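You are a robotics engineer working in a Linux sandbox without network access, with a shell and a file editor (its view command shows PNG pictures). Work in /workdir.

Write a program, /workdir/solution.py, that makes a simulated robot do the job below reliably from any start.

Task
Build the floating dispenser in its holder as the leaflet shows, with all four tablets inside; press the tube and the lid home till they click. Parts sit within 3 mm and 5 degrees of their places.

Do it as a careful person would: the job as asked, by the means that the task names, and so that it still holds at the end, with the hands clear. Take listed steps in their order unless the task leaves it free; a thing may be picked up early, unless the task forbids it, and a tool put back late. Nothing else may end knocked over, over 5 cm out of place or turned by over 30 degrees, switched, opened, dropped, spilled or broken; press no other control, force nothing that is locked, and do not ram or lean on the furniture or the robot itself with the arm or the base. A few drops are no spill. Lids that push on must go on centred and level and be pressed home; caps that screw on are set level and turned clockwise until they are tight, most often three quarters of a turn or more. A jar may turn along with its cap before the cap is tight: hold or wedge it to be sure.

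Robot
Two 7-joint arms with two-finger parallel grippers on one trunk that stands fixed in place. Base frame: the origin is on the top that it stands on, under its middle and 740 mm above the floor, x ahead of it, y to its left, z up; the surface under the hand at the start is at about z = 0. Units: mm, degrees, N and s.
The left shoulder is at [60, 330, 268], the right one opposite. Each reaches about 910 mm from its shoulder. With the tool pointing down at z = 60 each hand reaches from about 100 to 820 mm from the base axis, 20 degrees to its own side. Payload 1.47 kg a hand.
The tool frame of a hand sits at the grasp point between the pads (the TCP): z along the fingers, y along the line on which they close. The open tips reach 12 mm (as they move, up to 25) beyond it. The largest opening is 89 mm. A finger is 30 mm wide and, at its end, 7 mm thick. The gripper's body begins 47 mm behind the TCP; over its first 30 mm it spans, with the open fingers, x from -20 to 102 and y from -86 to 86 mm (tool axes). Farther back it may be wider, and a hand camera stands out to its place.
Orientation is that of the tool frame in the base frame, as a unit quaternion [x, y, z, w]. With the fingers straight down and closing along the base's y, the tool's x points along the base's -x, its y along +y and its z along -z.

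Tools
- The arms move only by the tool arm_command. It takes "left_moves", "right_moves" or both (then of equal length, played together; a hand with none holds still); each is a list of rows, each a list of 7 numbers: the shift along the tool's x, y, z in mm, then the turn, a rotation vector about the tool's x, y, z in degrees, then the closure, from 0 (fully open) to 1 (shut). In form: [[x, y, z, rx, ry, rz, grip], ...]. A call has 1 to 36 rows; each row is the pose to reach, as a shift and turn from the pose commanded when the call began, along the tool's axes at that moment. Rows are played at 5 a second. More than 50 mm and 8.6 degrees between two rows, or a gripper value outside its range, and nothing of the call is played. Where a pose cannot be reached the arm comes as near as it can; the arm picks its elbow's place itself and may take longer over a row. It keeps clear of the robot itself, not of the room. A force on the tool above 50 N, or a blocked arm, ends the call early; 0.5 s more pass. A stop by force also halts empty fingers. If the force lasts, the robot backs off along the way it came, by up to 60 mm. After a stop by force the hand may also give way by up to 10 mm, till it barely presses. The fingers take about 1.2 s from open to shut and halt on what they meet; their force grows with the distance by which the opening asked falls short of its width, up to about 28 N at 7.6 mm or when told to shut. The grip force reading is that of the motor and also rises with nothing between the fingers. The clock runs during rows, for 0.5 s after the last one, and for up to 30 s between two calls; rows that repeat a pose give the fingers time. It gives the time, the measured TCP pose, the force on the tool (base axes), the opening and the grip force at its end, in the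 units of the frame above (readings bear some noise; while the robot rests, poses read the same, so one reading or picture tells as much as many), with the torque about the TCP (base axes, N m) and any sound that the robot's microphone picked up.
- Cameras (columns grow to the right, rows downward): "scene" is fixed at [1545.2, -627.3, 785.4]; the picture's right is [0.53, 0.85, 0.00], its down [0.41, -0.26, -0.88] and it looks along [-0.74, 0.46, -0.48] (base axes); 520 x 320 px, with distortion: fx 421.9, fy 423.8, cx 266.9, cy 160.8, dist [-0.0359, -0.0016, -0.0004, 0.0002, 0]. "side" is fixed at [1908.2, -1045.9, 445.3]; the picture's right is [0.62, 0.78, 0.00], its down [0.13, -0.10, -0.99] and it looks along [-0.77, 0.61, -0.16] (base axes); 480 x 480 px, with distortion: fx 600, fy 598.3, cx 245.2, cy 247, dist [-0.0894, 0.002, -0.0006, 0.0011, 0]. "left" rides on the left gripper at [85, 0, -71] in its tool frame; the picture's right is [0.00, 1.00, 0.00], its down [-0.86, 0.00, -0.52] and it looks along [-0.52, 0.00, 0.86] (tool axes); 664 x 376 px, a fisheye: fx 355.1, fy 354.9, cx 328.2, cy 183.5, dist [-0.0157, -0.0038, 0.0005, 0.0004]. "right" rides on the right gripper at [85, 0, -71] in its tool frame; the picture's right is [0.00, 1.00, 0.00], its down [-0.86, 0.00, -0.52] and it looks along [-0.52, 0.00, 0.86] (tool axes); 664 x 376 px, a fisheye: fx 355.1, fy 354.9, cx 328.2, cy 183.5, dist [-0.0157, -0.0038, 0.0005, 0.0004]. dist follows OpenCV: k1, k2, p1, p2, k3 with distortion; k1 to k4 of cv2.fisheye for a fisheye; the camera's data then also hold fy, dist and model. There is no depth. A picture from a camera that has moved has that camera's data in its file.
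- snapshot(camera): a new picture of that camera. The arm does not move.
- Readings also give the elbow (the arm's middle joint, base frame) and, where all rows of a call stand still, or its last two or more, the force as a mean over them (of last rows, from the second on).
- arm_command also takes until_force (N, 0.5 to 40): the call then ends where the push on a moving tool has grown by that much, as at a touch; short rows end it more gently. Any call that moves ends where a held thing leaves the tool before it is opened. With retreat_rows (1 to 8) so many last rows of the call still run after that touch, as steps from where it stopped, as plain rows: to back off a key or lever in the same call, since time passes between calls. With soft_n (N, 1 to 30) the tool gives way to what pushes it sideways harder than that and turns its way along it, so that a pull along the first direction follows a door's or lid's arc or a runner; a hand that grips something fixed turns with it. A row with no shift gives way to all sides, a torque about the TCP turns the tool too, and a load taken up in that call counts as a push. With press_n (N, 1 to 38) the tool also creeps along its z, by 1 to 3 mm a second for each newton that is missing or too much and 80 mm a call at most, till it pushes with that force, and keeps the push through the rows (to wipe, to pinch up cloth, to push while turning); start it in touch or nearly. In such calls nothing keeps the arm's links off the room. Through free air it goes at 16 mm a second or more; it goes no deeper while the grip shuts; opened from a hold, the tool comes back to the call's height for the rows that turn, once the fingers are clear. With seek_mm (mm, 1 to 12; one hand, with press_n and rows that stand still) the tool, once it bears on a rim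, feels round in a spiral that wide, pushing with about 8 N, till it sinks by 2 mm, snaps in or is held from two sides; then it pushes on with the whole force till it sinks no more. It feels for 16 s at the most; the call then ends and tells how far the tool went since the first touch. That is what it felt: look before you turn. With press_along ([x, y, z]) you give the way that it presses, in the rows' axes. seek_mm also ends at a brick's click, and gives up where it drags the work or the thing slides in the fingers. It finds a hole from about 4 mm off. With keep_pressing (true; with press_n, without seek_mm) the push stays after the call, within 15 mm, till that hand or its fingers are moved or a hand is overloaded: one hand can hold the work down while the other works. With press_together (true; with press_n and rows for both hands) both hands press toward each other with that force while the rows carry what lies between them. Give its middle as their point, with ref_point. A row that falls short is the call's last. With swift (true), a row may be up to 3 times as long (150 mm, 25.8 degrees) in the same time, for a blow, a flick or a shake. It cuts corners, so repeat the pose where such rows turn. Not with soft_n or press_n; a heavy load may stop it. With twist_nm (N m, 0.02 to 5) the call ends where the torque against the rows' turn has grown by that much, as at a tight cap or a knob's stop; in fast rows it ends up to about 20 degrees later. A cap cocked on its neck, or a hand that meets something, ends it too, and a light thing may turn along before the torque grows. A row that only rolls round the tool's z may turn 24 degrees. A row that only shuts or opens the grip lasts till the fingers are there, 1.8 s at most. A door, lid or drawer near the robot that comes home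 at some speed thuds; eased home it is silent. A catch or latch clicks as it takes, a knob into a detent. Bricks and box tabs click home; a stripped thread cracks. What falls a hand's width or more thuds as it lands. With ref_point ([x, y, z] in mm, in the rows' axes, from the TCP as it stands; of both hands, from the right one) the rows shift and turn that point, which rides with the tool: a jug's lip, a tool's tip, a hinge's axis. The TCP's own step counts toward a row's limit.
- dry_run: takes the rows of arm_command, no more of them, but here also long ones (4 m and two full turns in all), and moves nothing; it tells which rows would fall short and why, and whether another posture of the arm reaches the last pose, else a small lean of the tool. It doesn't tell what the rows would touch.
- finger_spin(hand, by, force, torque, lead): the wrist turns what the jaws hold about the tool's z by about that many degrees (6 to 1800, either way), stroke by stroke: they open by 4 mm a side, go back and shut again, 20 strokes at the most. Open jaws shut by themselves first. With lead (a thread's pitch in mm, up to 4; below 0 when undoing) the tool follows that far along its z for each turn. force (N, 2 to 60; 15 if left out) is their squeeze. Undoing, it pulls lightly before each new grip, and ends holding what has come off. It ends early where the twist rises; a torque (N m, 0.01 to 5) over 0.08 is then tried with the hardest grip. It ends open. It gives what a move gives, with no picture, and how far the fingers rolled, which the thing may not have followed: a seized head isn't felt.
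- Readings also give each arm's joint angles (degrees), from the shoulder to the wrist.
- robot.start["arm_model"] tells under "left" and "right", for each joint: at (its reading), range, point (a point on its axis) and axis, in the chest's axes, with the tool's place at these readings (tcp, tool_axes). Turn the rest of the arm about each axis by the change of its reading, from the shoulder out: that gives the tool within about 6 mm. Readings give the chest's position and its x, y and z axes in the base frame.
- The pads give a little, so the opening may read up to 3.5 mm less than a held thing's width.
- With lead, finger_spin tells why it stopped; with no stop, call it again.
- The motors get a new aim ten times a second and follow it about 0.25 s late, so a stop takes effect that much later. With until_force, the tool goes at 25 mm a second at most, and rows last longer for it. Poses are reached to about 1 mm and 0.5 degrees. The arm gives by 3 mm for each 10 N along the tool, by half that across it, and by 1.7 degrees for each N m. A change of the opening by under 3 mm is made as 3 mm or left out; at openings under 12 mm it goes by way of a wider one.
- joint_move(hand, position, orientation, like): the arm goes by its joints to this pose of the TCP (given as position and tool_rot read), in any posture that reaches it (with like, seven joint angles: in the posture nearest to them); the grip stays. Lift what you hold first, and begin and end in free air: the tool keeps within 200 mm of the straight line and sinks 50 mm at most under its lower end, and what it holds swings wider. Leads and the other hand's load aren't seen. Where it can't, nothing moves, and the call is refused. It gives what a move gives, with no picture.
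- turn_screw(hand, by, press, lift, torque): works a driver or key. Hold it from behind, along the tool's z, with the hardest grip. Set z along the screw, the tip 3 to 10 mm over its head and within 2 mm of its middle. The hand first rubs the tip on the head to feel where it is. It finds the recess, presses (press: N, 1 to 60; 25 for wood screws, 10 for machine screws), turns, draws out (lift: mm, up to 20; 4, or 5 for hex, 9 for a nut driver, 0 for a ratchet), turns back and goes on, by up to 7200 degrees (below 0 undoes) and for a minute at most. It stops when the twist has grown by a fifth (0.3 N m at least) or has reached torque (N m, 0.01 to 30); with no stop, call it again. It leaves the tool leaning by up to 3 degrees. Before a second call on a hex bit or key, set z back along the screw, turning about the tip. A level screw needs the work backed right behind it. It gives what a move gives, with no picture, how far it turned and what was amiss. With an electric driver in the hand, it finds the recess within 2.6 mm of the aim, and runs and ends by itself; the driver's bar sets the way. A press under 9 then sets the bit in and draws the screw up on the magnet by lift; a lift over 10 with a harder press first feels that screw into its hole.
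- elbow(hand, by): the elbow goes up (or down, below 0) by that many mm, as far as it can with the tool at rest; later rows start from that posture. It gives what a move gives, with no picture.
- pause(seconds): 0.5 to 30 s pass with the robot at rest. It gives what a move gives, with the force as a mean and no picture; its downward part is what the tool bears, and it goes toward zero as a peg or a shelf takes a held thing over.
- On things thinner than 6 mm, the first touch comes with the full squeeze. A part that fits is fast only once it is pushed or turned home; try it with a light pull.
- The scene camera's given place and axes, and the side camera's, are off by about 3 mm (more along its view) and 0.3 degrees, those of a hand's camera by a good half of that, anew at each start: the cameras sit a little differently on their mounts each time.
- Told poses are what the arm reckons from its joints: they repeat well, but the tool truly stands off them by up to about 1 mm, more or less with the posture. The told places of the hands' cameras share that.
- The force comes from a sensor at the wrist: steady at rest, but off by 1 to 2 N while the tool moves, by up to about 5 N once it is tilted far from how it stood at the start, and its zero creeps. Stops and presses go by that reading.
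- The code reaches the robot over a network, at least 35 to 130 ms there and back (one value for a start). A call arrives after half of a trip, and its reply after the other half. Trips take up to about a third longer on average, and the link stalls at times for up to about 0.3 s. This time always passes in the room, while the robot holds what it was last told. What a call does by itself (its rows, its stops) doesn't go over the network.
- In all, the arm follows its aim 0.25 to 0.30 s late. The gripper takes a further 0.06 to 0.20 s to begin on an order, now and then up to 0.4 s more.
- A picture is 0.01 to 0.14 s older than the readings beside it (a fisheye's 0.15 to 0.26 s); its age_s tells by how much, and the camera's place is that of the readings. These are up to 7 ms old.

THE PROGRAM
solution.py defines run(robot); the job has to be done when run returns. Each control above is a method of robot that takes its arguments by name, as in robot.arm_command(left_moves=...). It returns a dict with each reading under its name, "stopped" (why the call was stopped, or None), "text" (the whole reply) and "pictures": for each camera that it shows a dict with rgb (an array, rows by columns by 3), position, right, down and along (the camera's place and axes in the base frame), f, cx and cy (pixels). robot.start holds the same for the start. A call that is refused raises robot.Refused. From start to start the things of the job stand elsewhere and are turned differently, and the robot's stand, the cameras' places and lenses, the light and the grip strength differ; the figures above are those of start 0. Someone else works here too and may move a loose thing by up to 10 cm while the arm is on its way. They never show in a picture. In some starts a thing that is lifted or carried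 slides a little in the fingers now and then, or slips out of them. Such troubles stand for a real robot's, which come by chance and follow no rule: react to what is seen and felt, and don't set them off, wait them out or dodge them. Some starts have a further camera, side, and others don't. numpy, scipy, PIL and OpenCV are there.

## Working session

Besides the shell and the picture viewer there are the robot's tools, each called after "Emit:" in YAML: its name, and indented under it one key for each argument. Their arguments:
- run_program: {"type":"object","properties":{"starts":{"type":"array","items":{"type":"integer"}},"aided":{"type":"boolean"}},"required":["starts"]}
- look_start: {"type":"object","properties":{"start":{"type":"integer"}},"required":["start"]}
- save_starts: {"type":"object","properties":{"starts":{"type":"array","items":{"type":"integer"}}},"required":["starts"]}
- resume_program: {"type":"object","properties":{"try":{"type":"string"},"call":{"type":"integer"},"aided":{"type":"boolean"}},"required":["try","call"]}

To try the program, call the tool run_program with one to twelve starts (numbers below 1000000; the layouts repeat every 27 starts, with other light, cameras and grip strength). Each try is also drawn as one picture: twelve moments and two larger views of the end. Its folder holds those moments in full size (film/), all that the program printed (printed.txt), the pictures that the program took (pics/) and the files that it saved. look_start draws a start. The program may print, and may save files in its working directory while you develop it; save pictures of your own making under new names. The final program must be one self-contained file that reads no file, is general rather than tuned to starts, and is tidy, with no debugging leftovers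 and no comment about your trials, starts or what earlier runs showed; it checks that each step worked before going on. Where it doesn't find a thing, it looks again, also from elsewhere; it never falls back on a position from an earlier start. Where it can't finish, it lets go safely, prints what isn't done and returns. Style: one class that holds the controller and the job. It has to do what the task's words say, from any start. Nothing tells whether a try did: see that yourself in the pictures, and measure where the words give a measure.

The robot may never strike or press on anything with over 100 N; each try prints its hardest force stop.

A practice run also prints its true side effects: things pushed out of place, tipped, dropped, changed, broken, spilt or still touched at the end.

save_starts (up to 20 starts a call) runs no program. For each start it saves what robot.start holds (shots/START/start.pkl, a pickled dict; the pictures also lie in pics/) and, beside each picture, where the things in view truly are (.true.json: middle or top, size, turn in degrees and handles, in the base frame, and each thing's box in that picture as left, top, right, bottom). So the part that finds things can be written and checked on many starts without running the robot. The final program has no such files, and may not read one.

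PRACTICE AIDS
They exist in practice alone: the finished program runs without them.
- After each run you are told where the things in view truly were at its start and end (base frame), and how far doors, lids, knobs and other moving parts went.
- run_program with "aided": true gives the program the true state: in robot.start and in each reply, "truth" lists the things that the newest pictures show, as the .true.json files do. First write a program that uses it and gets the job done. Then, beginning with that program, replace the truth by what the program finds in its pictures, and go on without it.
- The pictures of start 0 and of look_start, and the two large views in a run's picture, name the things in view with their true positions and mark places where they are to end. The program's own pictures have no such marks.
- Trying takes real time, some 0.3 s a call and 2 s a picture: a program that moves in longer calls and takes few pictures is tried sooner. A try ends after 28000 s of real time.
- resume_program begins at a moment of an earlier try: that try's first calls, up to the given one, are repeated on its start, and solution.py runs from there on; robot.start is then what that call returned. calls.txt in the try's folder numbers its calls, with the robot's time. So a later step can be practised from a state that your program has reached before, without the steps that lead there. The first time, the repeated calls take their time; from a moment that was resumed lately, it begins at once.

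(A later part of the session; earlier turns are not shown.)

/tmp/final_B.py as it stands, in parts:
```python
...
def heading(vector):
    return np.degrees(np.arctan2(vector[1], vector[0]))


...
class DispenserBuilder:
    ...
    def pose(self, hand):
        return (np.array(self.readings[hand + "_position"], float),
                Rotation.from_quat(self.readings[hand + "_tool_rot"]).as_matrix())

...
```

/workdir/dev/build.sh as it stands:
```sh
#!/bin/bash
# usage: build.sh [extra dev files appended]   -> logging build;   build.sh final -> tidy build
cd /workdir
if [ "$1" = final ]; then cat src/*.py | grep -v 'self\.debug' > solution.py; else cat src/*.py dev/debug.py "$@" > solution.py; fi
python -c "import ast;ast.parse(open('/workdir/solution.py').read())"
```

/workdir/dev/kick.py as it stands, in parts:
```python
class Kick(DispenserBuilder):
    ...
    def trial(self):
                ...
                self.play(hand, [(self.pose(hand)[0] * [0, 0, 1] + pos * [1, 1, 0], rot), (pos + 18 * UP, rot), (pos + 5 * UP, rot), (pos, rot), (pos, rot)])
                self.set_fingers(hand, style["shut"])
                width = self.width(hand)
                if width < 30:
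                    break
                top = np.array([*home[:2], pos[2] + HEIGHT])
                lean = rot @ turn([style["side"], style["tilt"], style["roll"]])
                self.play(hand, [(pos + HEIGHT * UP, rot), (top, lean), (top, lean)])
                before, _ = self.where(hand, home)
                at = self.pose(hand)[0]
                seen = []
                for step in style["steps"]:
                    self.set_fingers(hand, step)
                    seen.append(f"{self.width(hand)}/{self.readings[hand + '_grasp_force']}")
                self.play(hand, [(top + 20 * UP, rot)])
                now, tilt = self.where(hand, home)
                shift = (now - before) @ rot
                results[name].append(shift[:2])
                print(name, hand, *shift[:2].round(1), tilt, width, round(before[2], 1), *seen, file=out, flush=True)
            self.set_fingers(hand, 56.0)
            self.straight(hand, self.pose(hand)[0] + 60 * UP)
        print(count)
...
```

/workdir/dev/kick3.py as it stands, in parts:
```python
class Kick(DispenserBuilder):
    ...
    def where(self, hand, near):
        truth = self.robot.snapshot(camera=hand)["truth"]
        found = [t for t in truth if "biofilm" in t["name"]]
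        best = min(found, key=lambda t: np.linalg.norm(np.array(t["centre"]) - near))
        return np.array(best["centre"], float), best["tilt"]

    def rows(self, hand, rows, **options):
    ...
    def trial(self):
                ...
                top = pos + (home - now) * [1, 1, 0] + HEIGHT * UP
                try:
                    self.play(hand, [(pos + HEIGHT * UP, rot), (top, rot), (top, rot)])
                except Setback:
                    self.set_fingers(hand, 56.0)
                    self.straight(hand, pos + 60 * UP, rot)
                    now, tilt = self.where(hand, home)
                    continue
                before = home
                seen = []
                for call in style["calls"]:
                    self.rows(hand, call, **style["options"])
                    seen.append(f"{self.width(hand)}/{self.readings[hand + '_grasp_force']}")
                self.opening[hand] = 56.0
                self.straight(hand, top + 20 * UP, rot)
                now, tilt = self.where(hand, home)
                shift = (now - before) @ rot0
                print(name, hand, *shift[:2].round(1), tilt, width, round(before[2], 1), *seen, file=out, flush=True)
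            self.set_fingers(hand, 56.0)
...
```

```bash
cd /workdir && for r in 066_start15 066_start16; do echo == $r; grep -n "dropped\|held tablet\|down tablet\|inspect.*tablet\|is in\|grip tablet" runs/$r/log.txt | awk '/the tube is in/{p=1} p' | head -24 | cut -c1-170; done; echo == 040; grep -n "dropped\|held tablet\|down tablet\|inspect.*tablet\|is in\|grip tablet" runs/040_start7/log.txt | awk '/the tube is in/{p=1} p' | head -16 | cut -c1-170
```

```text
== 066_start15
54: 301.3 s  the tube is in
56: 311.0  . grip tablet 36.0 28.1 [-0.31 -0.33  0.24] tilt 0.0
57: 312.4  . held tablet [ 0.16 -0.07 23.71] [ 0.25 -0.07  0.22] 0.2 0.76 36.0 44
58: 315.7  . dropped tablet [328.  -51.7 215.7]
61: 322.9  . inspect left tube [328.88 -50.58  92.69] 0.65 tablet 4 45 False 1.05 [0.1] True
62: 326.2  . inspect left tube [329.28 -50.07  92.59] 0.69 tablet 4 46 False 3.8 [0.08] True
63: 328.8  . inspect left tube [328.9  -50.12  92.77] 0.6 tablet 4 47 False 1.05 [0.09] True
68: 374.4  . grip tablet 35.5 28.0 [-0.09 -0.29  0.54] tilt 0.0
69: 375.8  . held tablet [ 0.73 -0.29 23.72] [ 0.47 -0.29 -0.08] 0.77 0.68 35.5 55
70: 380.9  . held tablet [ 0.67  0.2  23.7 ] [-0.07  0.49 -0.02] 0.34 0.75 35.5 56
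71: 387.9  . down tablet [-0.11  0.34  0.14] [-0.1  0.1  0.8] True
73: 393.5  . inspect right tube [329.6  -50.43  92.77] 0.97 tablet 4 57 True 2.3 [0.42] True
74: 393.5 s  the tablet is in
76: 402.9  . grip tablet 0.0 22.5 [ 0.16  0.34 -0.16] tilt 0.0
79: 422.1  . inspect left tube [329.08 -50.15  92.38] 0.6 tablet 4 60 True 5.55 [0.47] True
81: 433.9  . grip tablet 36.0 28.5 [ 0.82  0.6  -0.26] tilt 0.0
82: 435.3  . held tablet [ 0.32  0.4  23.19] [-0.7   0.4   0.19] 0.91 0.62 36.0 62
83: 439.4  . held tablet [ 0.01  0.28 23.  ] [-0.32 -0.12 -0.19] 0.29 0.67 36.0 63
84: 446.3  . down tablet [-0.29 -0.42  0.24] [-0.5  0.9  0.5] True
86: 451.7  . inspect left tube [328.74 -50.56  92.54] 0.69 tablet 5 64 True -1.2 [0.5] False
87: 451.7 s  the tablet is in
89: 468.8  . grip tablet 35.5 28.3 [-0.82 -0.02  0.44] tilt 0.0
90: 470.1  . held tablet [-0.36  0.52 23.97] [-0.44  0.52  0.27] 0.22 0.75 35.5 67
91: 473.1  . dropped tablet [333.   46.2 217.2]
== 066_start16
93: 493.4 s  the tube is in
95: 503.0  . grip tablet 36.0 27.4 [ 0.46 -0.8   0.04] tilt 0.0
96: 504.5  . held tablet [ 0.73  0.76 22.98] [ 0.5   0.76 -0.33] 1.32 0.65 36.0 63
97: 506.3  . dropped tablet [348.9  -0.8 216.3]
101: 520.9  . grip tablet 36.0 28.2 [ 0.13 -0.11 -0.06] tilt 0.0
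102: 522.3  . held tablet [ 0.48  0.71 22.82] [ 0.5   0.71 -0.38] 0.42 0.66 36.0 65
103: 526.2  . held tablet [ 0.52  0.59 23.18] [ 0.05 -0.12  0.36] 0.38 0.66 36.0 66
104: 531.4  . down tablet [ 0.99  0.69 -0.36] [ 0.8 -0.8  1.3] True
106: 536.5  . inspect left tube [549.78 -29.96  93.32] 0.81 tablet 4 67 True -3.2 [0.54] True
107: 536.5 s  the tablet is in
109: 547.1  . grip tablet 35.2 28.1 [-0.15 -0.23  0.04] tilt 0.0
110: 548.5  . held tablet [ 0.79  0.36 22.65] [ 0.66  0.36 -0.65] 0.34 0.66 35.2 69
111: 551.5  . dropped tablet [549.1 -30.3 216. ]
114: 559.3  . inspect left tube [550.07 -29.27  92.69] 0.93 tablet 5 70 False -20.2 [0.54] True
115: 561.2  . inspect left tube [550.47 -29.77  92.65] 0.91 tablet 5 71 False -19.7 [0.54] True
116: 564.2  . inspect left tube [550.07 -29.21  92.76] 0.96 tablet 5 72 False -17.7 [0.58] True
119: 607.2  . inspect right tube [549.65 -28.87  92.93] 0.62 tablet 4 78 True -2.7 [0.59] True
121: 617.7  . grip tablet 36.0 27.5 [-0.5   0.64  0.94] tilt 0.0
122: 619.2  . held tablet [ 0.44  0.64 23.82] [-0.25  0.64 -0.38] 0.69 0.65 36.0 80
128: 655.9  . grip tablet 36.0 27.8 [0.16 0.55 0.24] tilt 0.0
129: 657.4  . held tablet [-0.15  0.52 23.53] [0.44 0.52 0.03] 0.81 0.71 36.0 87
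130: 661.7  . held tablet [-0.02  0.52 23.59] [ 0.14 -0.    0.06] 0.88 0.65 36.0 88
131: 665.8  . down tablet [0.76 0.49 0.74] [ 0.1 -0.4  0.9] True
133: 671.1  . inspect right tube [550.85 -28.74  92.76] 0.69 tablet 5 89 True -13.2 [0.54] False
== 040
86: 487.2 s  the tube is in
88: 496.6  . grip tablet 35.5 25.8 [-0.68 -0.06  0.64]
89: 498.1  . held tablet [ 0.07  0.23 24.55] [0.23 0.23 0.65] 0.2 0.54 35.5 73
91: 502.5  . dropped tablet 44.03 0
94: 510.6  . inspect right tube [499.39 -18.71  92.75] 0.58 tablet 4 74 False 7.55 [0.06]
95: 513.2  . inspect right tube [499.26 -19.8   92.67] 0.67 tablet 4 75 False 19.05 [0.06]
96: 515.4  . inspect right tube [499.27 -19.45  92.53] 0.84 tablet 4 76 False 27.8 [0.06]
103: 575.9  . grip tablet 0.0 20.5 [-0.01 -0.23  0.42]
107: 598.3  . grip tablet 35.5 25.0 [-0.54  0.18  0.34]
108: 599.7  . held tablet [-0.31  0.02 24.05] [0.09 0.02 0.44] 0.02 0.61 35.5 85
109: 602.9  . held tablet [-0.07  0.1  24.13] [0.24 0.08 0.08] 0.21 0.68 35.1 86
110: 610.0  . down tablet [-0.04 -0.08 -0.06] [0.  0.3 0.7] True
112: 615.8  . inspect right tube [499.05 -19.54  92.53] 0.67 tablet 4 87 True 4.55 [0.46]
113: 615.8 s  the tablet is in
115: 625.2  . grip tablet 35.5 26.2 [ 0.18 -0.16  0.34]
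116: 626.6  . held tablet [-0.11  0.11 23.51] [-0.3   0.11 -0.09] 0.2 0.62 35.5 89
```

```bash
cd /workdir; python - <<'EOF'
s=open('dev/kick3.py').read()
s=s.replace("""        return np.array(best["centre"], float), best["tilt"]
""","""        self.best = best
        return np.array(best["centre"], float), best["tilt"]
""")
s=s.replace("""                before = home
                seen = []
""","""                before, _ = self.where(hand, home)
                at, facing = self.pose(hand)
                seen = [f"tilt={self.best['tilt']} yaw={(self.best['yaw'] - heading(facing[:, 1])) % 360:.0f} off={((before - at) @ facing).round(1)} F={self.readings[hand + '_grasp_force']} T={self.readings[hand + '_torque']} lean={np.degrees(facing[2, :2]).round(2)}"]
                if count == 1:
                    print(self.best)
""")
open('dev/kick3.py','w').write(s)
EOF
cat > /tmp/cfgk.py <<'EOF'

DROPS, HEIGHT = 80, 25.0
STYLES = dict(usual={})
EOF
bash dev/build.sh /tmp/cfgk.py dev/kick3.py
```

```text
(no output)
```

Emit:
run_program:
  starts: [23]
  aided: true

```text
start 23: the program ran to its end; ended at 674 s after 660 calls; force stops 0; side effects: none; picture: runs/078_start23/film.png
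truly, at the start (base frame, mm): flow sleeve middle [165.0, 233.0, 29.0], turned 49.0 degrees; ballast weight middle [371.0, 218.0, 7.0], turned -26.0 degrees; biofilm tablet middle [232.0, 16.0, 8.0], turned -107.0 degrees; biofilm tablet middle [300.0, -269.0, 8.0], turned 22.0 degrees; biofilm tablet middle [244.0, 150.0, 8.0], turned -152.0 degrees; biofilm tablet middle [366.0, -199.0, 8.0], turned 47.0 degrees; float middle [437.0, 383.0, 19.0], turned -152.0 degrees; tablet tube middle [259.0, 359.0, 27.0], turned -70.0 degrees; dispenser lid middle [464.0, -211.0, 9.0], turned 30.0 degrees; leaflet middle [688.0, -66.0, 133.0], turned -86.0 degrees
truly, at the end (base frame, mm): flow sleeve middle [165.0, 233.0, 29.0], turned 49.0 degrees; ballast weight middle [371.0, 218.0, 7.0], turned -26.0 degrees; biofilm tablet middle [235.0, 17.0, 8.0], turned -90.0 degrees; biofilm tablet middle [300.0, -269.0, 8.0], turned 22.0 degrees; biofilm tablet middle [244.0, 150.0, 8.0], turned -152.0 degrees; biofilm tablet middle [366.0, -199.0, 8.0], turned 47.0 degrees; float middle [437.0, 383.0, 19.0], turned -152.0 degrees; tablet tube middle [259.0, 359.0, 27.0], turned -70.0 degrees; dispenser lid middle [464.0, -211.0, 9.0], turned 30.0 degrees
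{'name': 'biofilm tablet', 'centre': [232.0, 17.0, 34.0], 'size': [36.0, 36.0, 16.0], 'yaw': -108.0, 'tilt': 0, 'foot_top_z': [25.0, 42.0]}
80
```

```bash
cd /workdir; awk '{a=$4<0?-$4:$4; $1="";$2=""; print a, $0}' runs/078_start23/kick.txt | sort -n -r | cut -d' ' -f4- | sed 's/ F=.*lean=/ /; s/ 44.*//' | awk 'NR<=28 || NR%4==0'
```

```text
1.0 17.1 0 35.6 33.0 tilt=1 yaw=167 off=[-0.7 0.3 23.4] [0.24 0.09]
3.0 16.7 0 35.6 32.0 tilt=0 yaw=170 off=[ 0.5 0.6 23.9] [-0.21 0.25]
6.9 16.0 0 35.6 33.0 tilt=0 yaw=193 off=[-0.5 -0.1 23.9] [0. 0.]
-6.9 -16.0 0 35.6 33.0 tilt=1 yaw=171 off=[ 0.2 0.2 23.2] [-0.23 0.02]
7.6 -14.5 0 35.6 33.0 tilt=1 yaw=167 off=[ 1.1 0.5 23.3] [ 0.23 -0.02]
7.6 -14.5 0 35.6 33.0 tilt=0 yaw=189 off=[-0.3 -0.2 23.1] [0.26 0.32]
3.1 11.6 0 35.6 33.0 tilt=0 yaw=171 off=[ 1.3 -0.4 23.6] [-0.22 0.13]
4.1 11.5 0 35.6 33.0 tilt=0 yaw=167 off=[-0.5 -0.1 23.6] [ 0.11 -0.01]
3.9 10.5 0 35.2 33.0 tilt=1 yaw=193 off=[ 0.6 0.1 23.8] [-0.02 -0.23]
2.2 -10.5 0 35.2 32.0 tilt=0 yaw=168 off=[ 0.7 -0. 23.9] [-0.02 -0.23]
-2.2 10.5 0 35.6 32.0 tilt=0 yaw=193 off=[-0.4 0. 24.2] [ 0.1 -0.12]
10.0 10.4 0 35.2 33.0 tilt=1 yaw=170 off=[-0.6 0.1 23.1] [-0.14 -0.33]
-4.7 7.9 0 35.2 33.0 tilt=0 yaw=191 off=[-0.8 0.1 23.2] [-0.24 -0.09]
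-0.2 -7.1 0 35.6 34.0 tilt=0 yaw=187 off=[-0.7 -0.1 23. ] [-0.13 -0.22]
-7.1 -5.9 0 35.2 33.0 tilt=0 yaw=169 off=[ 0.8 0.2 23.7] [-0.01 -0.11]
-7.2 5.3 0 35.6 32.0 tilt=1 yaw=167 off=[ 0.1 0.6 23.5] [-0.25 -0.21]
-0.7 -3.9 0 35.2 32.0 tilt=1 yaw=193 off=[-0.9 0.2 24.1] [-0.45 0.15]
1.7 3.8 0 36.0 33.0 tilt=1 yaw=177 off=[-0.8 -0. 23.5] [0.01 0.11]
-2.4 3.5 0 35.6 32.0 tilt=0 yaw=167 off=[ 1. 0.1 24.2] [ 0.11 -0.01]
1.4 -3.3 0 35.2 34.0 tilt=0 yaw=190 off=[ 0.2 -0.1 22.6] [ 0.23 -0.02]
0.5 3.0 0 35.2 33.0 tilt=0 yaw=169 off=[ 0.5 0.3 23.2] [-0.22 0.13]
0.3 2.0 0 35.6 30.0 tilt=0 yaw=190 off=[-1.4 0.1 25.9] [0.15 0.33]
0.3 2.0 0 35.2 33.0 tilt=1 yaw=191 off=[-0.5 0.4 23.6] [-0.21 0.25]
-0.3 -2.0 0 35.2 32.0 tilt=1 yaw=169 off=[-0.2 0.6 24.1] [ 0.32 -0.26]
1.3 1.8 0 35.2 32.0 tilt=0 yaw=170 off=[ 0.5 -0.2 24. ] [-0.01 -0.11]
-2.8 1.5 0 35.6 33.0 tilt=1 yaw=167 off=[ 0.6 -0.1 23.6] [-0.09 0.24]
-2.8 1.5 0 35.2 32.0 tilt=1 yaw=167 off=[-0.3 0.4 23.9] [-0.13 -0.22]
-2.8 1.5 0 35.2 31.0 tilt=2 yaw=192 off=[ 0.9 -0.3 25.3] [-0.26 -0.32]
0.2 1.0 0 35.2 33.0 tilt=0 yaw=189 off=[ 0.2 -0. 22.9] [ 0.11 -0.01]
-0.2 -1.0 0 35.2 33.0 tilt=0 yaw=192 off=[ 1.3 0.3 23.1] [0. 0.]
2.1 0.6 0 35.6 33.0 tilt=0 yaw=171 off=[ 0.7 0.4 23.4] [ 0.22 -0.13]
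1.0 -0.2 0 35.6 34.0 tilt=0 yaw=170 off=[-0.7 0.4 22.5] [-0.24 -0.09]
1.0 -0.2 0 35.6 33.0 tilt=0 yaw=167 off=[ 0.1 -0.3 23.5] [ 0.11 -0.01]
-1.0 0.2 0 35.2 34.0 tilt=0 yaw=167 off=[ 0.7 0.4 22.9] [-0.22 0.13]
0.0 0.0 0 35.6 33.0 tilt=1 yaw=167 off=[-1.1 -0. 23.3] [-0.11 0.01]
0.0 0.0 0 35.6 32.0 tilt=1 yaw=171 off=[ 0.9 -0.2 23.5] [ 0.23 -0.02]
0.0 0.0 0 35.2 34.0 tilt=0 yaw=192 off=[ 0.5 0.4 22.4] [0.01 0.11]
0.0 0.0 0 35.2 33.0 tilt=1 yaw=170 off=[-0.7 0.3 22.9] [-0.14 -0.33]
0.0 0.0 0 35.2 33.0 tilt=0 yaw=192 off=[ 0.9 -0.3 23.4] [ 0.11 -0.01]
0.0 0.0 0 35.2 33.0 tilt=0 yaw=168 off=[ 0.6 0.1 23.1] [-0.1 0.12]
0.0 0.0 0 35.2 32.0 tilt=0 yaw=190 off=[-1.1 0.2 23.4] [-0.12 -0.1 ]
```

```bash
cd /workdir && bash dev/build.sh final && python dev/lint.py; cmp solution.py /tmp/final_B.py && echo same; wc solution.py
```

```text
lines 2162 long []
unused top set()
unused methods []
unused methods []
unused methods []
unused methods []
attrs stored only set()
unused local ground_maps {'count'}
words []
same
  2162  13886 116080 solution.py
```

Emit:
run_program:
  starts: [242,243,244,245,246,247,248,249,250,251,252,253]

```text
start 242: the program ran to its end; ended at 579 s after 360 calls; force stops 0; side effects: none; picture: runs/079_start242/film.png
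truly, at the start (base frame, mm): flow sleeve middle [265.0, -71.0, 29.0], turned -95.0 degrees; ballast weight middle [233.0, 142.0, 7.0], turned -70.0 degrees; biofilm tablet middle [68.0, 128.0, 8.0], turned -41.0 degrees; biofilm tablet middle [324.0, 160.0, 8.0], turned 47.0 degrees; biofilm tablet middle [433.0, 149.0, 8.0], turned -26.0 degrees; biofilm tablet middle [193.0, -213.0, 8.0], turned 104.0 degrees; float middle [531.0, 292.0, 19.0], turned 131.0 degrees; tablet tube middle [146.0, -50.0, 27.0], turned -46.0 degrees; dispenser lid middle [420.0, 34.0, 9.0], turned -138.0 degrees; leaflet middle [601.0, -83.0, 133.0], turned -85.0 degrees
truly, at the end (base frame, mm): flow sleeve middle [281.0, 50.0, 41.0], turned -104.0 degrees; biofilm tablet middle [281.0, 50.0, 90.0], turned -67.0 degrees; biofilm tablet middle [281.0, 49.0, 58.0], turned 35.0 degrees; biofilm tablet middle [281.0, 49.0, 42.0], turned -48.0 degrees; biofilm tablet middle [281.0, 51.0, 74.0], turned 109.0 degrees; float middle [281.0, 50.0, 123.0], turned 86.0 degrees; tablet tube middle [281.0, 50.0, 93.0], turned 61.0 degrees; dispenser lid middle [281.0, 50.0, 151.0], turned -153.0 degrees
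  71.1 s  setback: the sleeve is not where or as it was seen
 125.9 s  the sleeve is in
 164.6 s  the ballast is in
 270.8 s  the tube is in
 302.4 s  the tablet is in
 332.1 s  the tablet is in
 360.4 s  setback: the tablet slipped out of the fingers
 433.1 s  the tablet is in
 495.7 s  the tablet is in
 539.0 s  the float is in
 571.6 s  the lid is in
Done: the dispenser is built.

start 243: the program ran to its end; ended at 460 s after 310 calls; force stops 0; side effects: none; picture: runs/079_start243/film.png
truly, at the start (base frame, mm): flow sleeve middle [680.0, -201.0, 29.0], turned -107.0 degrees; ballast weight middle [333.0, -98.0, 7.0], turned -118.0 degrees; biofilm tablet middle [618.0, 93.0, 8.0], turned 31.0 degrees; biofilm tablet middle [737.0, -1.0, 8.0], turned -122.0 degrees; biofilm tablet middle [437.0, -14.0, 8.0], turned 80.0 degrees; biofilm tablet middle [673.0, 22.0, 8.0], turned -109.0 degrees; float middle [327.0, 191.0, 19.0], turned 103.0 degrees; tablet tube middle [497.0, -150.0, 27.0], turned -79.0 degrees; dispenser lid middle [686.0, -118.0, 9.0], turned -25.0 degrees
truly, at the end (base frame, mm): flow sleeve middle [601.0, -20.0, 41.0], turned -86.0 degrees; ballast weight middle [601.0, -19.0, 23.0], turned -50.0 degrees; biofilm tablet middle [599.0, -20.0, 90.0], turned 18.0 degrees; biofilm tablet middle [601.0, -21.0, 42.0], turned -74.0 degrees; biofilm tablet middle [601.0, -19.0, 58.0], turned 86.0 degrees; biofilm tablet middle [601.0, -20.0, 74.0], turned -80.0 degrees; float middle [601.0, -20.0, 123.0], turned 71.0 degrees; tablet tube middle [601.0, -20.0, 93.0], turned -71.0 degrees; dispenser lid middle [601.0, -20.0, 151.0], turned -16.0 degrees
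  77.0 s  the sleeve is in
  89.8 s  setback: the fingers closed to 0.0 mm, which is no ballast
  91.9 s  setback: the ballast is not where or as it was seen
 133.5 s  the ballast is in
 207.2 s  setback: the tube slipped out of the fingers
 281.7 s  the tube is in
 308.3 s  the tablet is in
 333.4 s  the tablet is in
 363.6 s  the tablet is in
 388.2 s  the tablet is in
 427.3 s  the float is in
 453.0 s  the lid is in
Done: the dispenser is built.

start 244: the program ran to its end; ended at 500 s after 317 calls; force stops 0; side effects: none; picture: runs/079_start244/film.png
truly, at the start (base frame, mm): flow sleeve middle [218.0, 137.0, 29.0], turned 70.0 degrees; ballast weight middle [161.0, -51.0, 7.0], turned -75.0 degrees; biofilm tablet middle [395.0, 154.0, 8.0], turned 99.0 degrees; biofilm tablet middle [257.0, -176.0, 8.0], turned 176.0 degrees; biofilm tablet middle [200.0, -272.0, 8.0], turned -127.0 degrees; biofilm tablet middle [400.0, 57.0, 8.0], turned -59.0 degrees; float middle [521.0, 242.0, 19.0], turned 170.0 degrees; tablet tube middle [435.0, -187.0, 27.0], turned -89.0 degrees; dispenser lid middle [230.0, 19.0, 9.0], turned -20.0 degrees; leaflet middle [654.0, -173.0, 133.0], turned -91.0 degrees
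truly, at the end (base frame, mm): flow sleeve middle [330.0, -50.0, 41.0], turned 51.0 degrees; ballast weight middle [329.0, -49.0, 23.0], turned -93.0 degrees; biofilm tablet middle [331.0, -49.0, 42.0], turned 67.0 degrees; biofilm tablet middle [331.0, -50.0, 58.0], turned -109.0 degrees; biofilm tablet middle [331.0, -50.0, 74.0], turned -141.0 degrees; biofilm tablet middle [331.0, -51.0, 90.0], turned -65.0 degrees; float middle [330.0, -50.0, 123.0], turned 125.0 degrees; tablet tube middle [330.0, -50.0, 93.0], turned -85.0 degrees; dispenser lid middle [330.0, -50.0, 151.0], turned -50.0 degrees
  87.1 s  the sleeve is in
 109.7 s  the ballast is in
 176.5 s  the tube is in
 207.0 s  the tablet is in
 221.1 s  setback: the tablet slipped out of the fingers
 264.9 s  the tablet is in
 321.1 s  the tablet is in
 373.7 s  the tablet is in
 448.9 s  the float is in
 493.1 s  the lid is in
Done: the dispenser is built.

start 245: the program ran to its end; ended at 514 s after 328 calls; force stops 0; side effects: none; picture: runs/079_start245/film.png
truly, at the start (base frame, mm): flow sleeve middle [281.0, 92.0, 29.0], turned 24.0 degrees; ballast weight middle [387.0, 56.0, 7.0], turned -48.0 degrees; biofilm tablet middle [195.0, 202.0, 8.0], turned 41.0 degrees; biofilm tablet middle [225.0, -207.0, 8.0], turned -84.0 degrees; biofilm tablet middle [187.0, -104.0, 8.0], turned -178.0 degrees; biofilm tablet middle [454.0, 52.0, 8.0], turned -21.0 degrees; float middle [456.0, 320.0, 19.0], turned -153.0 degrees; tablet tube middle [367.0, -111.0, 27.0], turned 53.0 degrees; dispenser lid middle [124.0, -17.0, 9.0], turned -87.0 degrees; leaflet middle [622.0, -65.0, 133.0], turned -94.0 degrees
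truly, at the end (base frame, mm): flow sleeve middle [280.0, -50.0, 41.0], turned 14.0 degrees; ballast weight middle [280.0, -49.0, 23.0], turned -51.0 degrees; biofilm tablet middle [280.0, -51.0, 90.0], turned 51.0 degrees; biofilm tablet middle [279.0, -49.0, 58.0], turned -62.0 degrees; biofilm tablet middle [279.0, -50.0, 74.0], turned -166.0 degrees; biofilm tablet middle [278.0, -50.0, 42.0], turned -42.0 degrees; float middle [280.0, -51.0, 123.0], turned 152.0 degrees; tablet tube middle [280.0, -50.0, 93.0], turned 50.0 degrees; dispenser lid middle [280.0, -50.0, 151.0], turned -55.0 degrees
  90.2 s  the sleeve is in
 111.7 s  the ballast is in
 157.0 s  setback: the fingers closed to 0.0 mm, which is no lid
 161.4 s  setback: the lid is not where or as it was seen
 251.9 s  the tube is in
 280.6 s  the tablet is in
 322.9 s  the tablet is in
 365.7 s  the tablet is in
 431.4 s  the tablet is in
 473.1 s  the float is in
 505.1 s  the lid is in
Done: the dispenser is built.

start 246: the program ran to its end; ended at 494 s after 309 calls; force stops 0; side effects: none; picture: runs/079_start246/film.png
truly, at the start (base frame, mm): flow sleeve middle [472.0, 223.0, 29.0], turned 35.0 degrees; ballast weight middle [285.0, 162.0, 7.0], turned 87.0 degrees; biofilm tablet middle [364.0, -236.0, 8.0], turned 130.0 degrees; biofilm tablet middle [415.0, -86.0, 8.0], turned 86.0 degrees; biofilm tablet middle [220.0, 83.0, 8.0], turned 19.0 degrees; biofilm tablet middle [482.0, 57.0, 8.0], turned 33.0 degrees; float middle [324.0, 354.0, 19.0], turned -8.0 degrees; tablet tube middle [123.0, 121.0, 27.0], turned -93.0 degrees; dispenser lid middle [125.0, -90.0, 9.0], turned -142.0 degrees; leaflet middle [645.0, -134.0, 133.0], turned -90.0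 degrees
truly, at the end (base frame, mm): flow sleeve middle [329.0, 50.0, 41.0], turned 34.0 degrees; ballast weight middle [330.0, 51.0, 23.0], turned 83.0 degrees; biofilm tablet middle [329.0, 50.0, 74.0], turned 157.0 degrees; biofilm tablet middle [329.0, 51.0, 42.0], turned 91.0 degrees; biofilm tablet middle [328.0, 49.0, 90.0], turned 0.0 degrees; biofilm tablet middle [329.0, 48.0, 58.0], turned 7.0 degrees; float middle [329.0, 50.0, 123.0], turned -57.0 degrees; tablet tube middle [329.0, 50.0, 93.0], turned 67.0 degrees; dispenser lid middle [329.0, 50.0, 151.0], turned -107.0 degrees
  83.7 s  the sleeve is in
 106.2 s  the ballast is in
 112.5 s  setback: the tube can't be taken where it is
 168.7 s  setback: the tube slipped out of the fingers
 272.8 s  the tube is in
 298.1 s  the tablet is in
 328.0 s  the tablet is in
 358.9 s  the tablet is in
 400.3 s  the tablet is in
 447.9 s  the float is in
 486.4 s  the lid is in
Done: the dispenser is built.

start 247: the program ran to its end; ended at 511 s after 330 calls; force stops 0; side effects: none; picture: runs/079_start247/film.png
truly, at the start (base frame, mm): flow sleeve middle [168.0, 232.0, 29.0], turned 113.0 degrees; ballast weight middle [214.0, 306.0, 7.0], turned 165.0 degrees; biofilm tablet middle [422.0, 45.0, 8.0], turned 175.0 degrees; biofilm tablet middle [358.0, -103.0, 8.0], turned -154.0 degrees; biofilm tablet middle [166.0, 76.0, 8.0], turned -173.0 degrees; biofilm tablet middle [182.0, -82.0, 8.0], turned 146.0 degrees; float middle [499.0, 364.0, 19.0], turned 169.0 degrees; tablet tube middle [327.0, 270.0, 27.0], turned 166.0 degrees; dispenser lid middle [303.0, 164.0, 9.0], turned 63.0 degrees; leaflet middle [636.0, 25.0, 133.0], turned -94.0 degrees
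truly, at the end (base frame, mm): flow sleeve middle [280.0, 49.0, 41.0], turned 88.0 degrees; ballast weight middle [279.0, 50.0, 23.0], turned 9.0 degrees; biofilm tablet middle [280.0, 48.0, 58.0], turned 160.0 degrees; biofilm tablet middle [279.0, 48.0, 42.0], turned -160.0 degrees; biofilm tablet middle [280.0, 50.0, 90.0], turned 172.0 degrees; biofilm tablet middle [280.0, 51.0, 74.0], turned 158.0 degrees; float middle [280.0, 49.0, 123.0], turned 120.0 degrees; tablet tube middle [280.0, 49.0, 93.0], turned 70.0 degrees; dispenser lid middle [280.0, 49.0, 151.0], turned 33.0 degrees
 110.1 s  the sleeve is in
 201.7 s  the ballast is in
 270.7 s  the tube is in
 300.7 s  the tablet is in
 327.1 s  the tablet is in
 360.2 s  the tablet is in
 401.0 s  the tablet is in
 469.9 s  the float is in
 503.9 s  the lid is in
Done: the dispenser is built.

start 248: the program ran to its end; ended at 498 s after 323 calls; force stops 0; side effects: none; picture: runs/079_start248/film.png
truly, at the start (base frame, mm): flow sleeve middle [600.0, -149.0, 29.0], turned 51.0 degrees; ballast weight middle [446.0, 150.0, 7.0], turned -81.0 degrees; biofilm tablet middle [366.0, 99.0, 8.0], turned -66.0 degrees; biofilm tablet middle [277.0, -45.0, 8.0], turned -143.0 degrees; biofilm tablet middle [425.0, -24.0, 8.0], turned -21.0 degrees; biofilm tablet middle [452.0, 65.0, 8.0], turned -99.0 degrees; float middle [664.0, 155.0, 19.0], turned 148.0 degrees; tablet tube middle [780.0, -164.0, 27.0], turned 11.0 degrees; dispenser lid middle [447.0, -164.0, 9.0], turned -77.0 degrees; leaflet middle [415.0, -384.0, 133.0], turned -174.0 degrees
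truly, at the end (base frame, mm): flow sleeve middle [551.0, -30.0, 41.0], turned 65.0 degrees; ballast weight middle [550.0, -29.0, 23.0], turned -128.0 degrees; biofilm tablet middle [551.0, -30.0, 90.0], turned -157.0 degrees; biofilm tablet middle [550.0, -30.0, 74.0], turned -171.0 degrees; biofilm tablet middle [550.0, -31.0, 42.0], turned -28.0 degrees; biofilm tablet middle [551.0, -29.0, 58.0], turned -95.0 degrees; float middle [550.0, -31.0, 123.0], turned 128.0 degrees; tablet tube middle [551.0, -30.0, 93.0], turned -167.0 degrees; dispenser lid middle [551.0, -30.0, 151.0], turned -58.0 degrees; leaflet middle [415.0, -384.0, 133.0], turned -174.0 degrees
  85.2 s  the sleeve is in
  98.2 s  setback: the fingers closed to 0.0 mm, which is no ballast
 101.0 s  setback: the ballast is not where or as it was seen
 142.1 s  the ballast is in
 162.2 s  setback: the tube is not where or as it was seen
 241.1 s  the tube is in
 271.6 s  the tablet is in
 296.8 s  the tablet is in
 328.6 s  the tablet is in
 345.4 s  setback: the tablet slipped out of the fingers
 354.3 s  setback: the tablet is not seen in its place
 431.8 s  the tablet is in
 459.8 s  the float is in
 491.0 s  the lid is in
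Done: the dispenser is built.

start 249: the program ran to its end; ended at 439 s after 290 calls; force stops 0; side effects: none; picture: runs/079_start249/film.png
truly, at the start (base frame, mm): flow sleeve middle [227.0, 17.0, 29.0], turned -103.0 degrees; ballast weight middle [240.0, -61.0, 7.0], turned -126.0 degrees; biofilm tablet middle [416.0, 26.0, 8.0], turned 72.0 degrees; biofilm tablet middle [111.0, -422.0, 8.0], turned 119.0 degrees; biofilm tablet middle [451.0, -89.0, 8.0], turned -77.0 degrees; biofilm tablet middle [389.0, -304.0, 8.0], turned 124.0 degrees; float middle [370.0, 225.0, 19.0], turned -4.0 degrees; tablet tube middle [192.0, 171.0, 27.0], turned -142.0 degrees; dispenser lid middle [190.0, -171.0, 9.0], turned -125.0 degrees; leaflet middle [662.0, -338.0, 133.0], turned -78.0 degrees
truly, at the end (base frame, mm): flow sleeve middle [330.0, -150.0, 41.0], turned -130.0 degrees; ballast weight middle [330.0, -151.0, 23.0], turned -155.0 degrees; biofilm tablet middle [328.0, -151.0, 58.0], turned 66.0 degrees; biofilm tablet middle [329.0, -149.0, 90.0], turned -136.0 degrees; biofilm tablet middle [331.0, -150.0, 42.0], turned -71.0 degrees; biofilm tablet middle [330.0, -151.0, 74.0], turned 157.0 degrees; float middle [330.0, -150.0, 123.0], turned -38.0 degrees; tablet tube middle [330.0, -150.0, 93.0], turned -116.0 degrees; dispenser lid middle [330.0, -150.0, 151.0], turned -120.0 degrees
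  94.8 s  the sleeve is in
 122.5 s  the ballast is in
 227.0 s  the tube is in
 254.1 s  the tablet is in
 281.1 s  the tablet is in
 310.6 s  the tablet is in
 370.6 s  the tablet is in
 403.6 s  the float is in
 432.3 s  the lid is in
Done: the dispenser is built.

start 250: the program ran to its end; ended at 452 s after 308 calls; force stops 0; side effects: none; picture: runs/079_start250/film.png
truly, at the start (base frame, mm): flow sleeve middle [478.0, 114.0, 29.0], turned 83.0 degrees; ballast weight middle [286.0, -80.0, 7.0], turned -10.0 degrees; biofilm tablet middle [738.0, -79.0, 8.0], turned 157.0 degrees; biofilm tablet middle [364.0, -22.0, 8.0], turned 163.0 degrees; biofilm tablet middle [400.0, -200.0, 8.0], turned 113.0 degrees; biofilm tablet middle [673.0, 33.0, 8.0], turned 80.0 degrees; float middle [268.0, 158.0, 19.0], turned 56.0 degrees; tablet tube middle [595.0, -195.0, 27.0], turned 150.0 degrees; dispenser lid middle [623.0, 113.0, 9.0], turned 33.0 degrees; leaflet middle [592.0, 342.0, 133.0], turned 1.0 degrees
truly, at the end (base frame, mm): flow sleeve middle [501.0, -21.0, 41.0], turned 67.0 degrees; ballast weight middle [502.0, -21.0, 23.0], turned 5.0 degrees; biofilm tablet middle [501.0, -20.0, 90.0], turned -166.0 degrees; biofilm tablet middle [502.0, -20.0, 42.0], turned 168.0 degrees; biofilm tablet middle [501.0, -21.0, 58.0], turned 131.0 degrees; biofilm tablet middle [501.0, -22.0, 74.0], turned 73.0 degrees; float middle [500.0, -20.0, 123.0], turned 27.0 degrees; tablet tube middle [501.0, -21.0, 93.0], turned -170.0 degrees; dispenser lid middle [501.0, -21.0, 151.0], turned 8.0 degrees; leaflet middle [592.0, 342.0, 133.0], turned 1.0 degrees
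  79.9 s  the sleeve is in
  92.6 s  setback: the fingers closed to 0.0 mm, which is no ballast
  95.3 s  setback: the ballast is not where or as it was seen
 132.3 s  the ballast is in
 211.2 s  the tube is in
 238.4 s  the tablet is in
 263.6 s  the tablet is in
 305.6 s  the tablet is in
 376.0 s  the tablet is in
 403.2 s  the float is in
 443.0 s  the lid is in
Done: the dispenser is built.

start 251: the program ran to its end; ended at 436 s after 284 calls; force stops 0; side effects: none; picture: runs/079_start251/film.png
truly, at the start (base frame, mm): flow sleeve middle [278.0, 209.0, 29.0], turned -65.0 degrees; ballast weight middle [206.0, 128.0, 7.0], turned 165.0 degrees; biofilm tablet middle [196.0, 207.0, 8.0], turned 28.0 degrees; biofilm tablet middle [467.0, -17.0, 8.0], turned -26.0 degrees; biofilm tablet middle [443.0, 49.0, 8.0], turned -128.0 degrees; biofilm tablet middle [381.0, -183.0, 8.0], turned 157.0 degrees; float middle [231.0, 374.0, 19.0], turned 173.0 degrees; tablet tube middle [170.0, -56.0, 27.0], turned -146.0 degrees; dispenser lid middle [370.0, 203.0, 9.0], turned 17.0 degrees; leaflet middle [639.0, 16.0, 133.0], turned -87.0 degrees
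truly, at the end (base frame, mm): flow sleeve middle [331.0, 50.0, 41.0], turned -76.0 degrees; ballast weight middle [331.0, 48.0, 23.0], turned 149.0 degrees; biofilm tablet middle [329.0, 50.0, 74.0], turned -82.0 degrees; biofilm tablet middle [331.0, 50.0, 58.0], turned -23.0 degrees; biofilm tablet middle [332.0, 49.0, 42.0], turned -151.0 degrees; biofilm tablet middle [331.0, 49.0, 90.0], turned -177.0 degrees; float middle [331.0, 49.0, 123.0], turned 108.0 degrees; tablet tube middle [331.0, 50.0, 93.0], turned 119.0 degrees; dispenser lid middle [331.0, 50.0, 151.0], turned -3.0 degrees
  86.3 s  the sleeve is in
 110.5 s  the ballast is in
 221.3 s  the tube is in
 253.4 s  the tablet is in
 284.1 s  the tablet is in
 313.9 s  the tablet is in
 337.7 s  the tablet is in
 396.4 s  the float is in
 429.5 s  the lid is in
Done: the dispenser is built.

start 252: the program ran to its end; ended at 465 s after 310 calls; force stops 0; side effects: none; picture: runs/079_start252/film.png
truly, at the start (base frame, mm): flow sleeve middle [369.0, -199.0, 29.0], turned -37.0 degrees; ballast weight middle [340.0, -95.0, 7.0], turned -149.0 degrees; biofilm tablet middle [742.0, 109.0, 8.0], turned -9.0 degrees; biofilm tablet middle [630.0, -158.0, 8.0], turned 165.0 degrees; biofilm tablet middle [417.0, 99.0, 8.0], turned -155.0 degrees; biofilm tablet middle [810.0, -227.0, 8.0], turned -118.0 degrees; float middle [256.0, 159.0, 19.0], turned 156.0 degrees; tablet tube middle [619.0, 119.0, 27.0], turned 152.0 degrees; dispenser lid middle [780.0, 16.0, 9.0], turned 106.0 degrees; leaflet middle [591.0, 341.0, 133.0], turned 0.0 degrees
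truly, at the end (base frame, mm): flow sleeve middle [600.0, -20.0, 41.0], turned -26.0 degrees; ballast weight middle [601.0, -19.0, 23.0], turned -157.0 degrees; biofilm tablet middle [599.0, -20.0, 58.0], turned 3.0 degrees; biofilm tablet middle [601.0, -20.0, 74.0], turned -174.0 degrees; biofilm tablet middle [600.0, -20.0, 42.0], turned -160.0 degrees; biofilm tablet middle [601.0, -20.0, 90.0], turned -81.0 degrees; float middle [601.0, -19.0, 123.0], turned 122.0 degrees; tablet tube middle [600.0, -20.0, 93.0], turned -127.0 degrees; dispenser lid middle [600.0, -20.0, 151.0], turned 121.0 degrees; leaflet middle [591.0, 341.0, 133.0], turned 0.0 degrees
  90.9 s  the sleeve is in
 112.4 s  the ballast is in
 193.7 s  setback: no clear way for the arm
 253.3 s  the tube is in
 280.1 s  the tablet is in
 306.3 s  the tablet is in
 343.5 s  the tablet is in
 393.8 s  the tablet is in
 424.9 s  the float is in
 457.6 s  the lid is in
Done: the dispenser is built.

start 253: the program ran to its end; ended at 591 s after 378 calls; force stops 0; side effects: none; picture: runs/079_start253/film.png
truly, at the start (base frame, mm): flow sleeve middle [147.0, -41.0, 29.0], turned -59.0 degrees; ballast weight middle [103.0, 84.0, 7.0], turned -117.0 degrees; biofilm tablet middle [217.0, -487.0, 8.0], turned -78.0 degrees; biofilm tablet middle [401.0, -103.0, 8.0], turned -48.0 degrees; biofilm tablet middle [390.0, -264.0, 8.0], turned -108.0 degrees; biofilm tablet middle [147.0, -153.0, 8.0], turned 71.0 degrees; float middle [277.0, 211.0, 19.0], turned -28.0 degrees; tablet tube middle [273.0, 23.0, 27.0], turned 25.0 degrees; dispenser lid middle [226.0, -325.0, 9.0], turned -50.0 degrees; leaflet middle [578.0, -346.0, 133.0], turned -88.0 degrees
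truly, at the end (base frame, mm): flow sleeve middle [281.0, -150.0, 41.0], turned -46.0 degrees; ballast weight middle [280.0, -151.0, 23.0], turned -104.0 degrees; biofilm tablet middle [280.0, -150.0, 90.0], turned -3.0 degrees; biofilm tablet middle [280.0, -150.0, 58.0], turned -39.0 degrees; biofilm tablet middle [281.0, -150.0, 42.0], turned -67.0 degrees; biofilm tablet middle [282.0, -150.0, 74.0], turned 48.0 degrees; float middle [281.0, -150.0, 123.0], turned -53.0 degrees; tablet tube middle [281.0, -150.0, 93.0], turned -90.0 degrees; dispenser lid middle [281.0, -150.0, 151.0], turned -5.0 degrees; leaflet middle [578.0, -346.0, 133.0], turned -88.0 degrees
  98.4 s  the sleeve is in
 129.8 s  setback: the ballast slipped out of the fingers
 145.6 s  setback: the ballast is not seen in its place
 231.4 s  the ballast is in
 351.1 s  the tube is in
 365.4 s  setback: the fingers closed to 0.0 mm, which is no tablet
 369.1 s  setback: the tablet is not where or as it was seen
 407.1 s  the tablet is in
 436.4 s  the tablet is in
 469.2 s  the tablet is in
 521.0 s  the tablet is in
 557.0 s  the float is in
 585.5 s  the lid is in
Done: the dispenser is built.
```

```bash
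cd /workdir && cat dev/pc.py; ls runs/079_start242 runs/079_start242/pics | head -120; awk '$0 ~ /1[4-7][0-9]\.[0-9]/' runs/079_start242/calls.txt | cut -c1-160 | head -5; head -5 runs/079_start242/calls.txt | cut -c1-200
```

```text
# pc.py run call call ... : tiles raw pictures by the call number in calls.txt
import sys,glob,os,cv2,numpy as np
def pic_files(run):
    fs=[f for f in sorted(glob.glob(f'/workdir/runs/{run}/pics/*.png'),key=lambda f:int(os.path.basename(f).split('_')[0])) if '/000' not in f]
    cs=[l.split() for l in open(f'/workdir/runs/{run}/calls.txt') if l.split()[-1]=='snapshot']
    assert len(fs)==len(cs),(len(fs),len(cs))
    return {int(c[0]):(f,float(c[1])) for c,f in zip(cs,fs)}
if __name__=='__main__':
    run=sys.argv[1]; ims=[]; P=pic_files(run)
    for a in sys.argv[2:]:
        f,t=P[int(a)]
        im=np.clip(cv2.imread(f)*1.3,0,255).astype(np.uint8); cv2.putText(im,f'{a} {t} '+f.split('/')[-1],(5,20),0,.6,(0,255,255),2); ims.append(im)
    n=2 if len(ims)<=6 else 3
    if n==3: ims=[cv2.resize(i,(470,266),interpolation=cv2.INTER_AREA) for i in ims]
    while len(ims)%n: ims.append(ims[0]*0)
    cv2.imwrite('/workdir/dev/a.png',np.vstack([np.hstack(ims[i:i+n]) for i in range(0,len(ims),n)]))
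runs/079_start242:
calls.txt
film
film.png
pics
printed.txt
solution.py

runs/079_start242/pics:
000_left.json
000_left.png
000_right.json
000_right.png
000_scene.json
000_scene.png
000_side.json
000_side.png
004_right.json
004_right.png
007_left.json
007_left.png
009_right.json
009_right.png
011_left.json
011_left.png
021_left.json
021_left.png
024_left.json
024_left.png
028_left.json
028_left.png
035_right.json
035_right.png
040_right.json
040_right.png
045_right.json
045_right.png
050_right.json
050_right.png
053_right.json
053_right.png
056_right.json
056_right.png
061_right.json
061_right.png
063_right.json
063_right.png
071_left.json
071_left.png
077_left.json
077_left.png
079_left.json
079_left.png
092_left.json
092_left.png
099_right.json
099_right.png
101_right.json
101_right.png
107_right.json
107_right.png
109_right.json
109_right.png
122_right.json
122_right.png
124_right.json
124_right.png
128_right.json
128_right.png
133_right.json
133_right.png
136_right.json
136_right.png
144_right.json
144_right.png
150_left.json
150_left.png
155_left.json
155_left.png
160_left.json
160_left.png
168_left.json
168_left.png
171_left.json
171_left.png
177_left.json
177_left.png
179_left.json
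179_left.png
193_left.json
193_left.png
198_left.json
198_left.png
203_left.json
203_left.png
208_left.json
208_left.png
219_left.json
219_left.png
224_left.json
224_left.png
229_left.json
229_left.png
233_left.json
233_left.png
245_left.json
245_left.png
251_right.json
251_right.png
256_right.json
256_right.png
267_right.json
267_right.png
269_right.json
269_right.png
275_right.json
275_right.png
278_right.json
278_right.png
291_left.json
81 142.0 s arm_command
82 142.0 s snapshot
83 143.3 s arm_command
84 147.3 s arm_command
85 149.1 s arm_command
1 1.2 s arm_command
2 2.4 s arm_command
3 3.6 s joint_move
4 3.7 s snapshot
5 10.6 s joint_move
```

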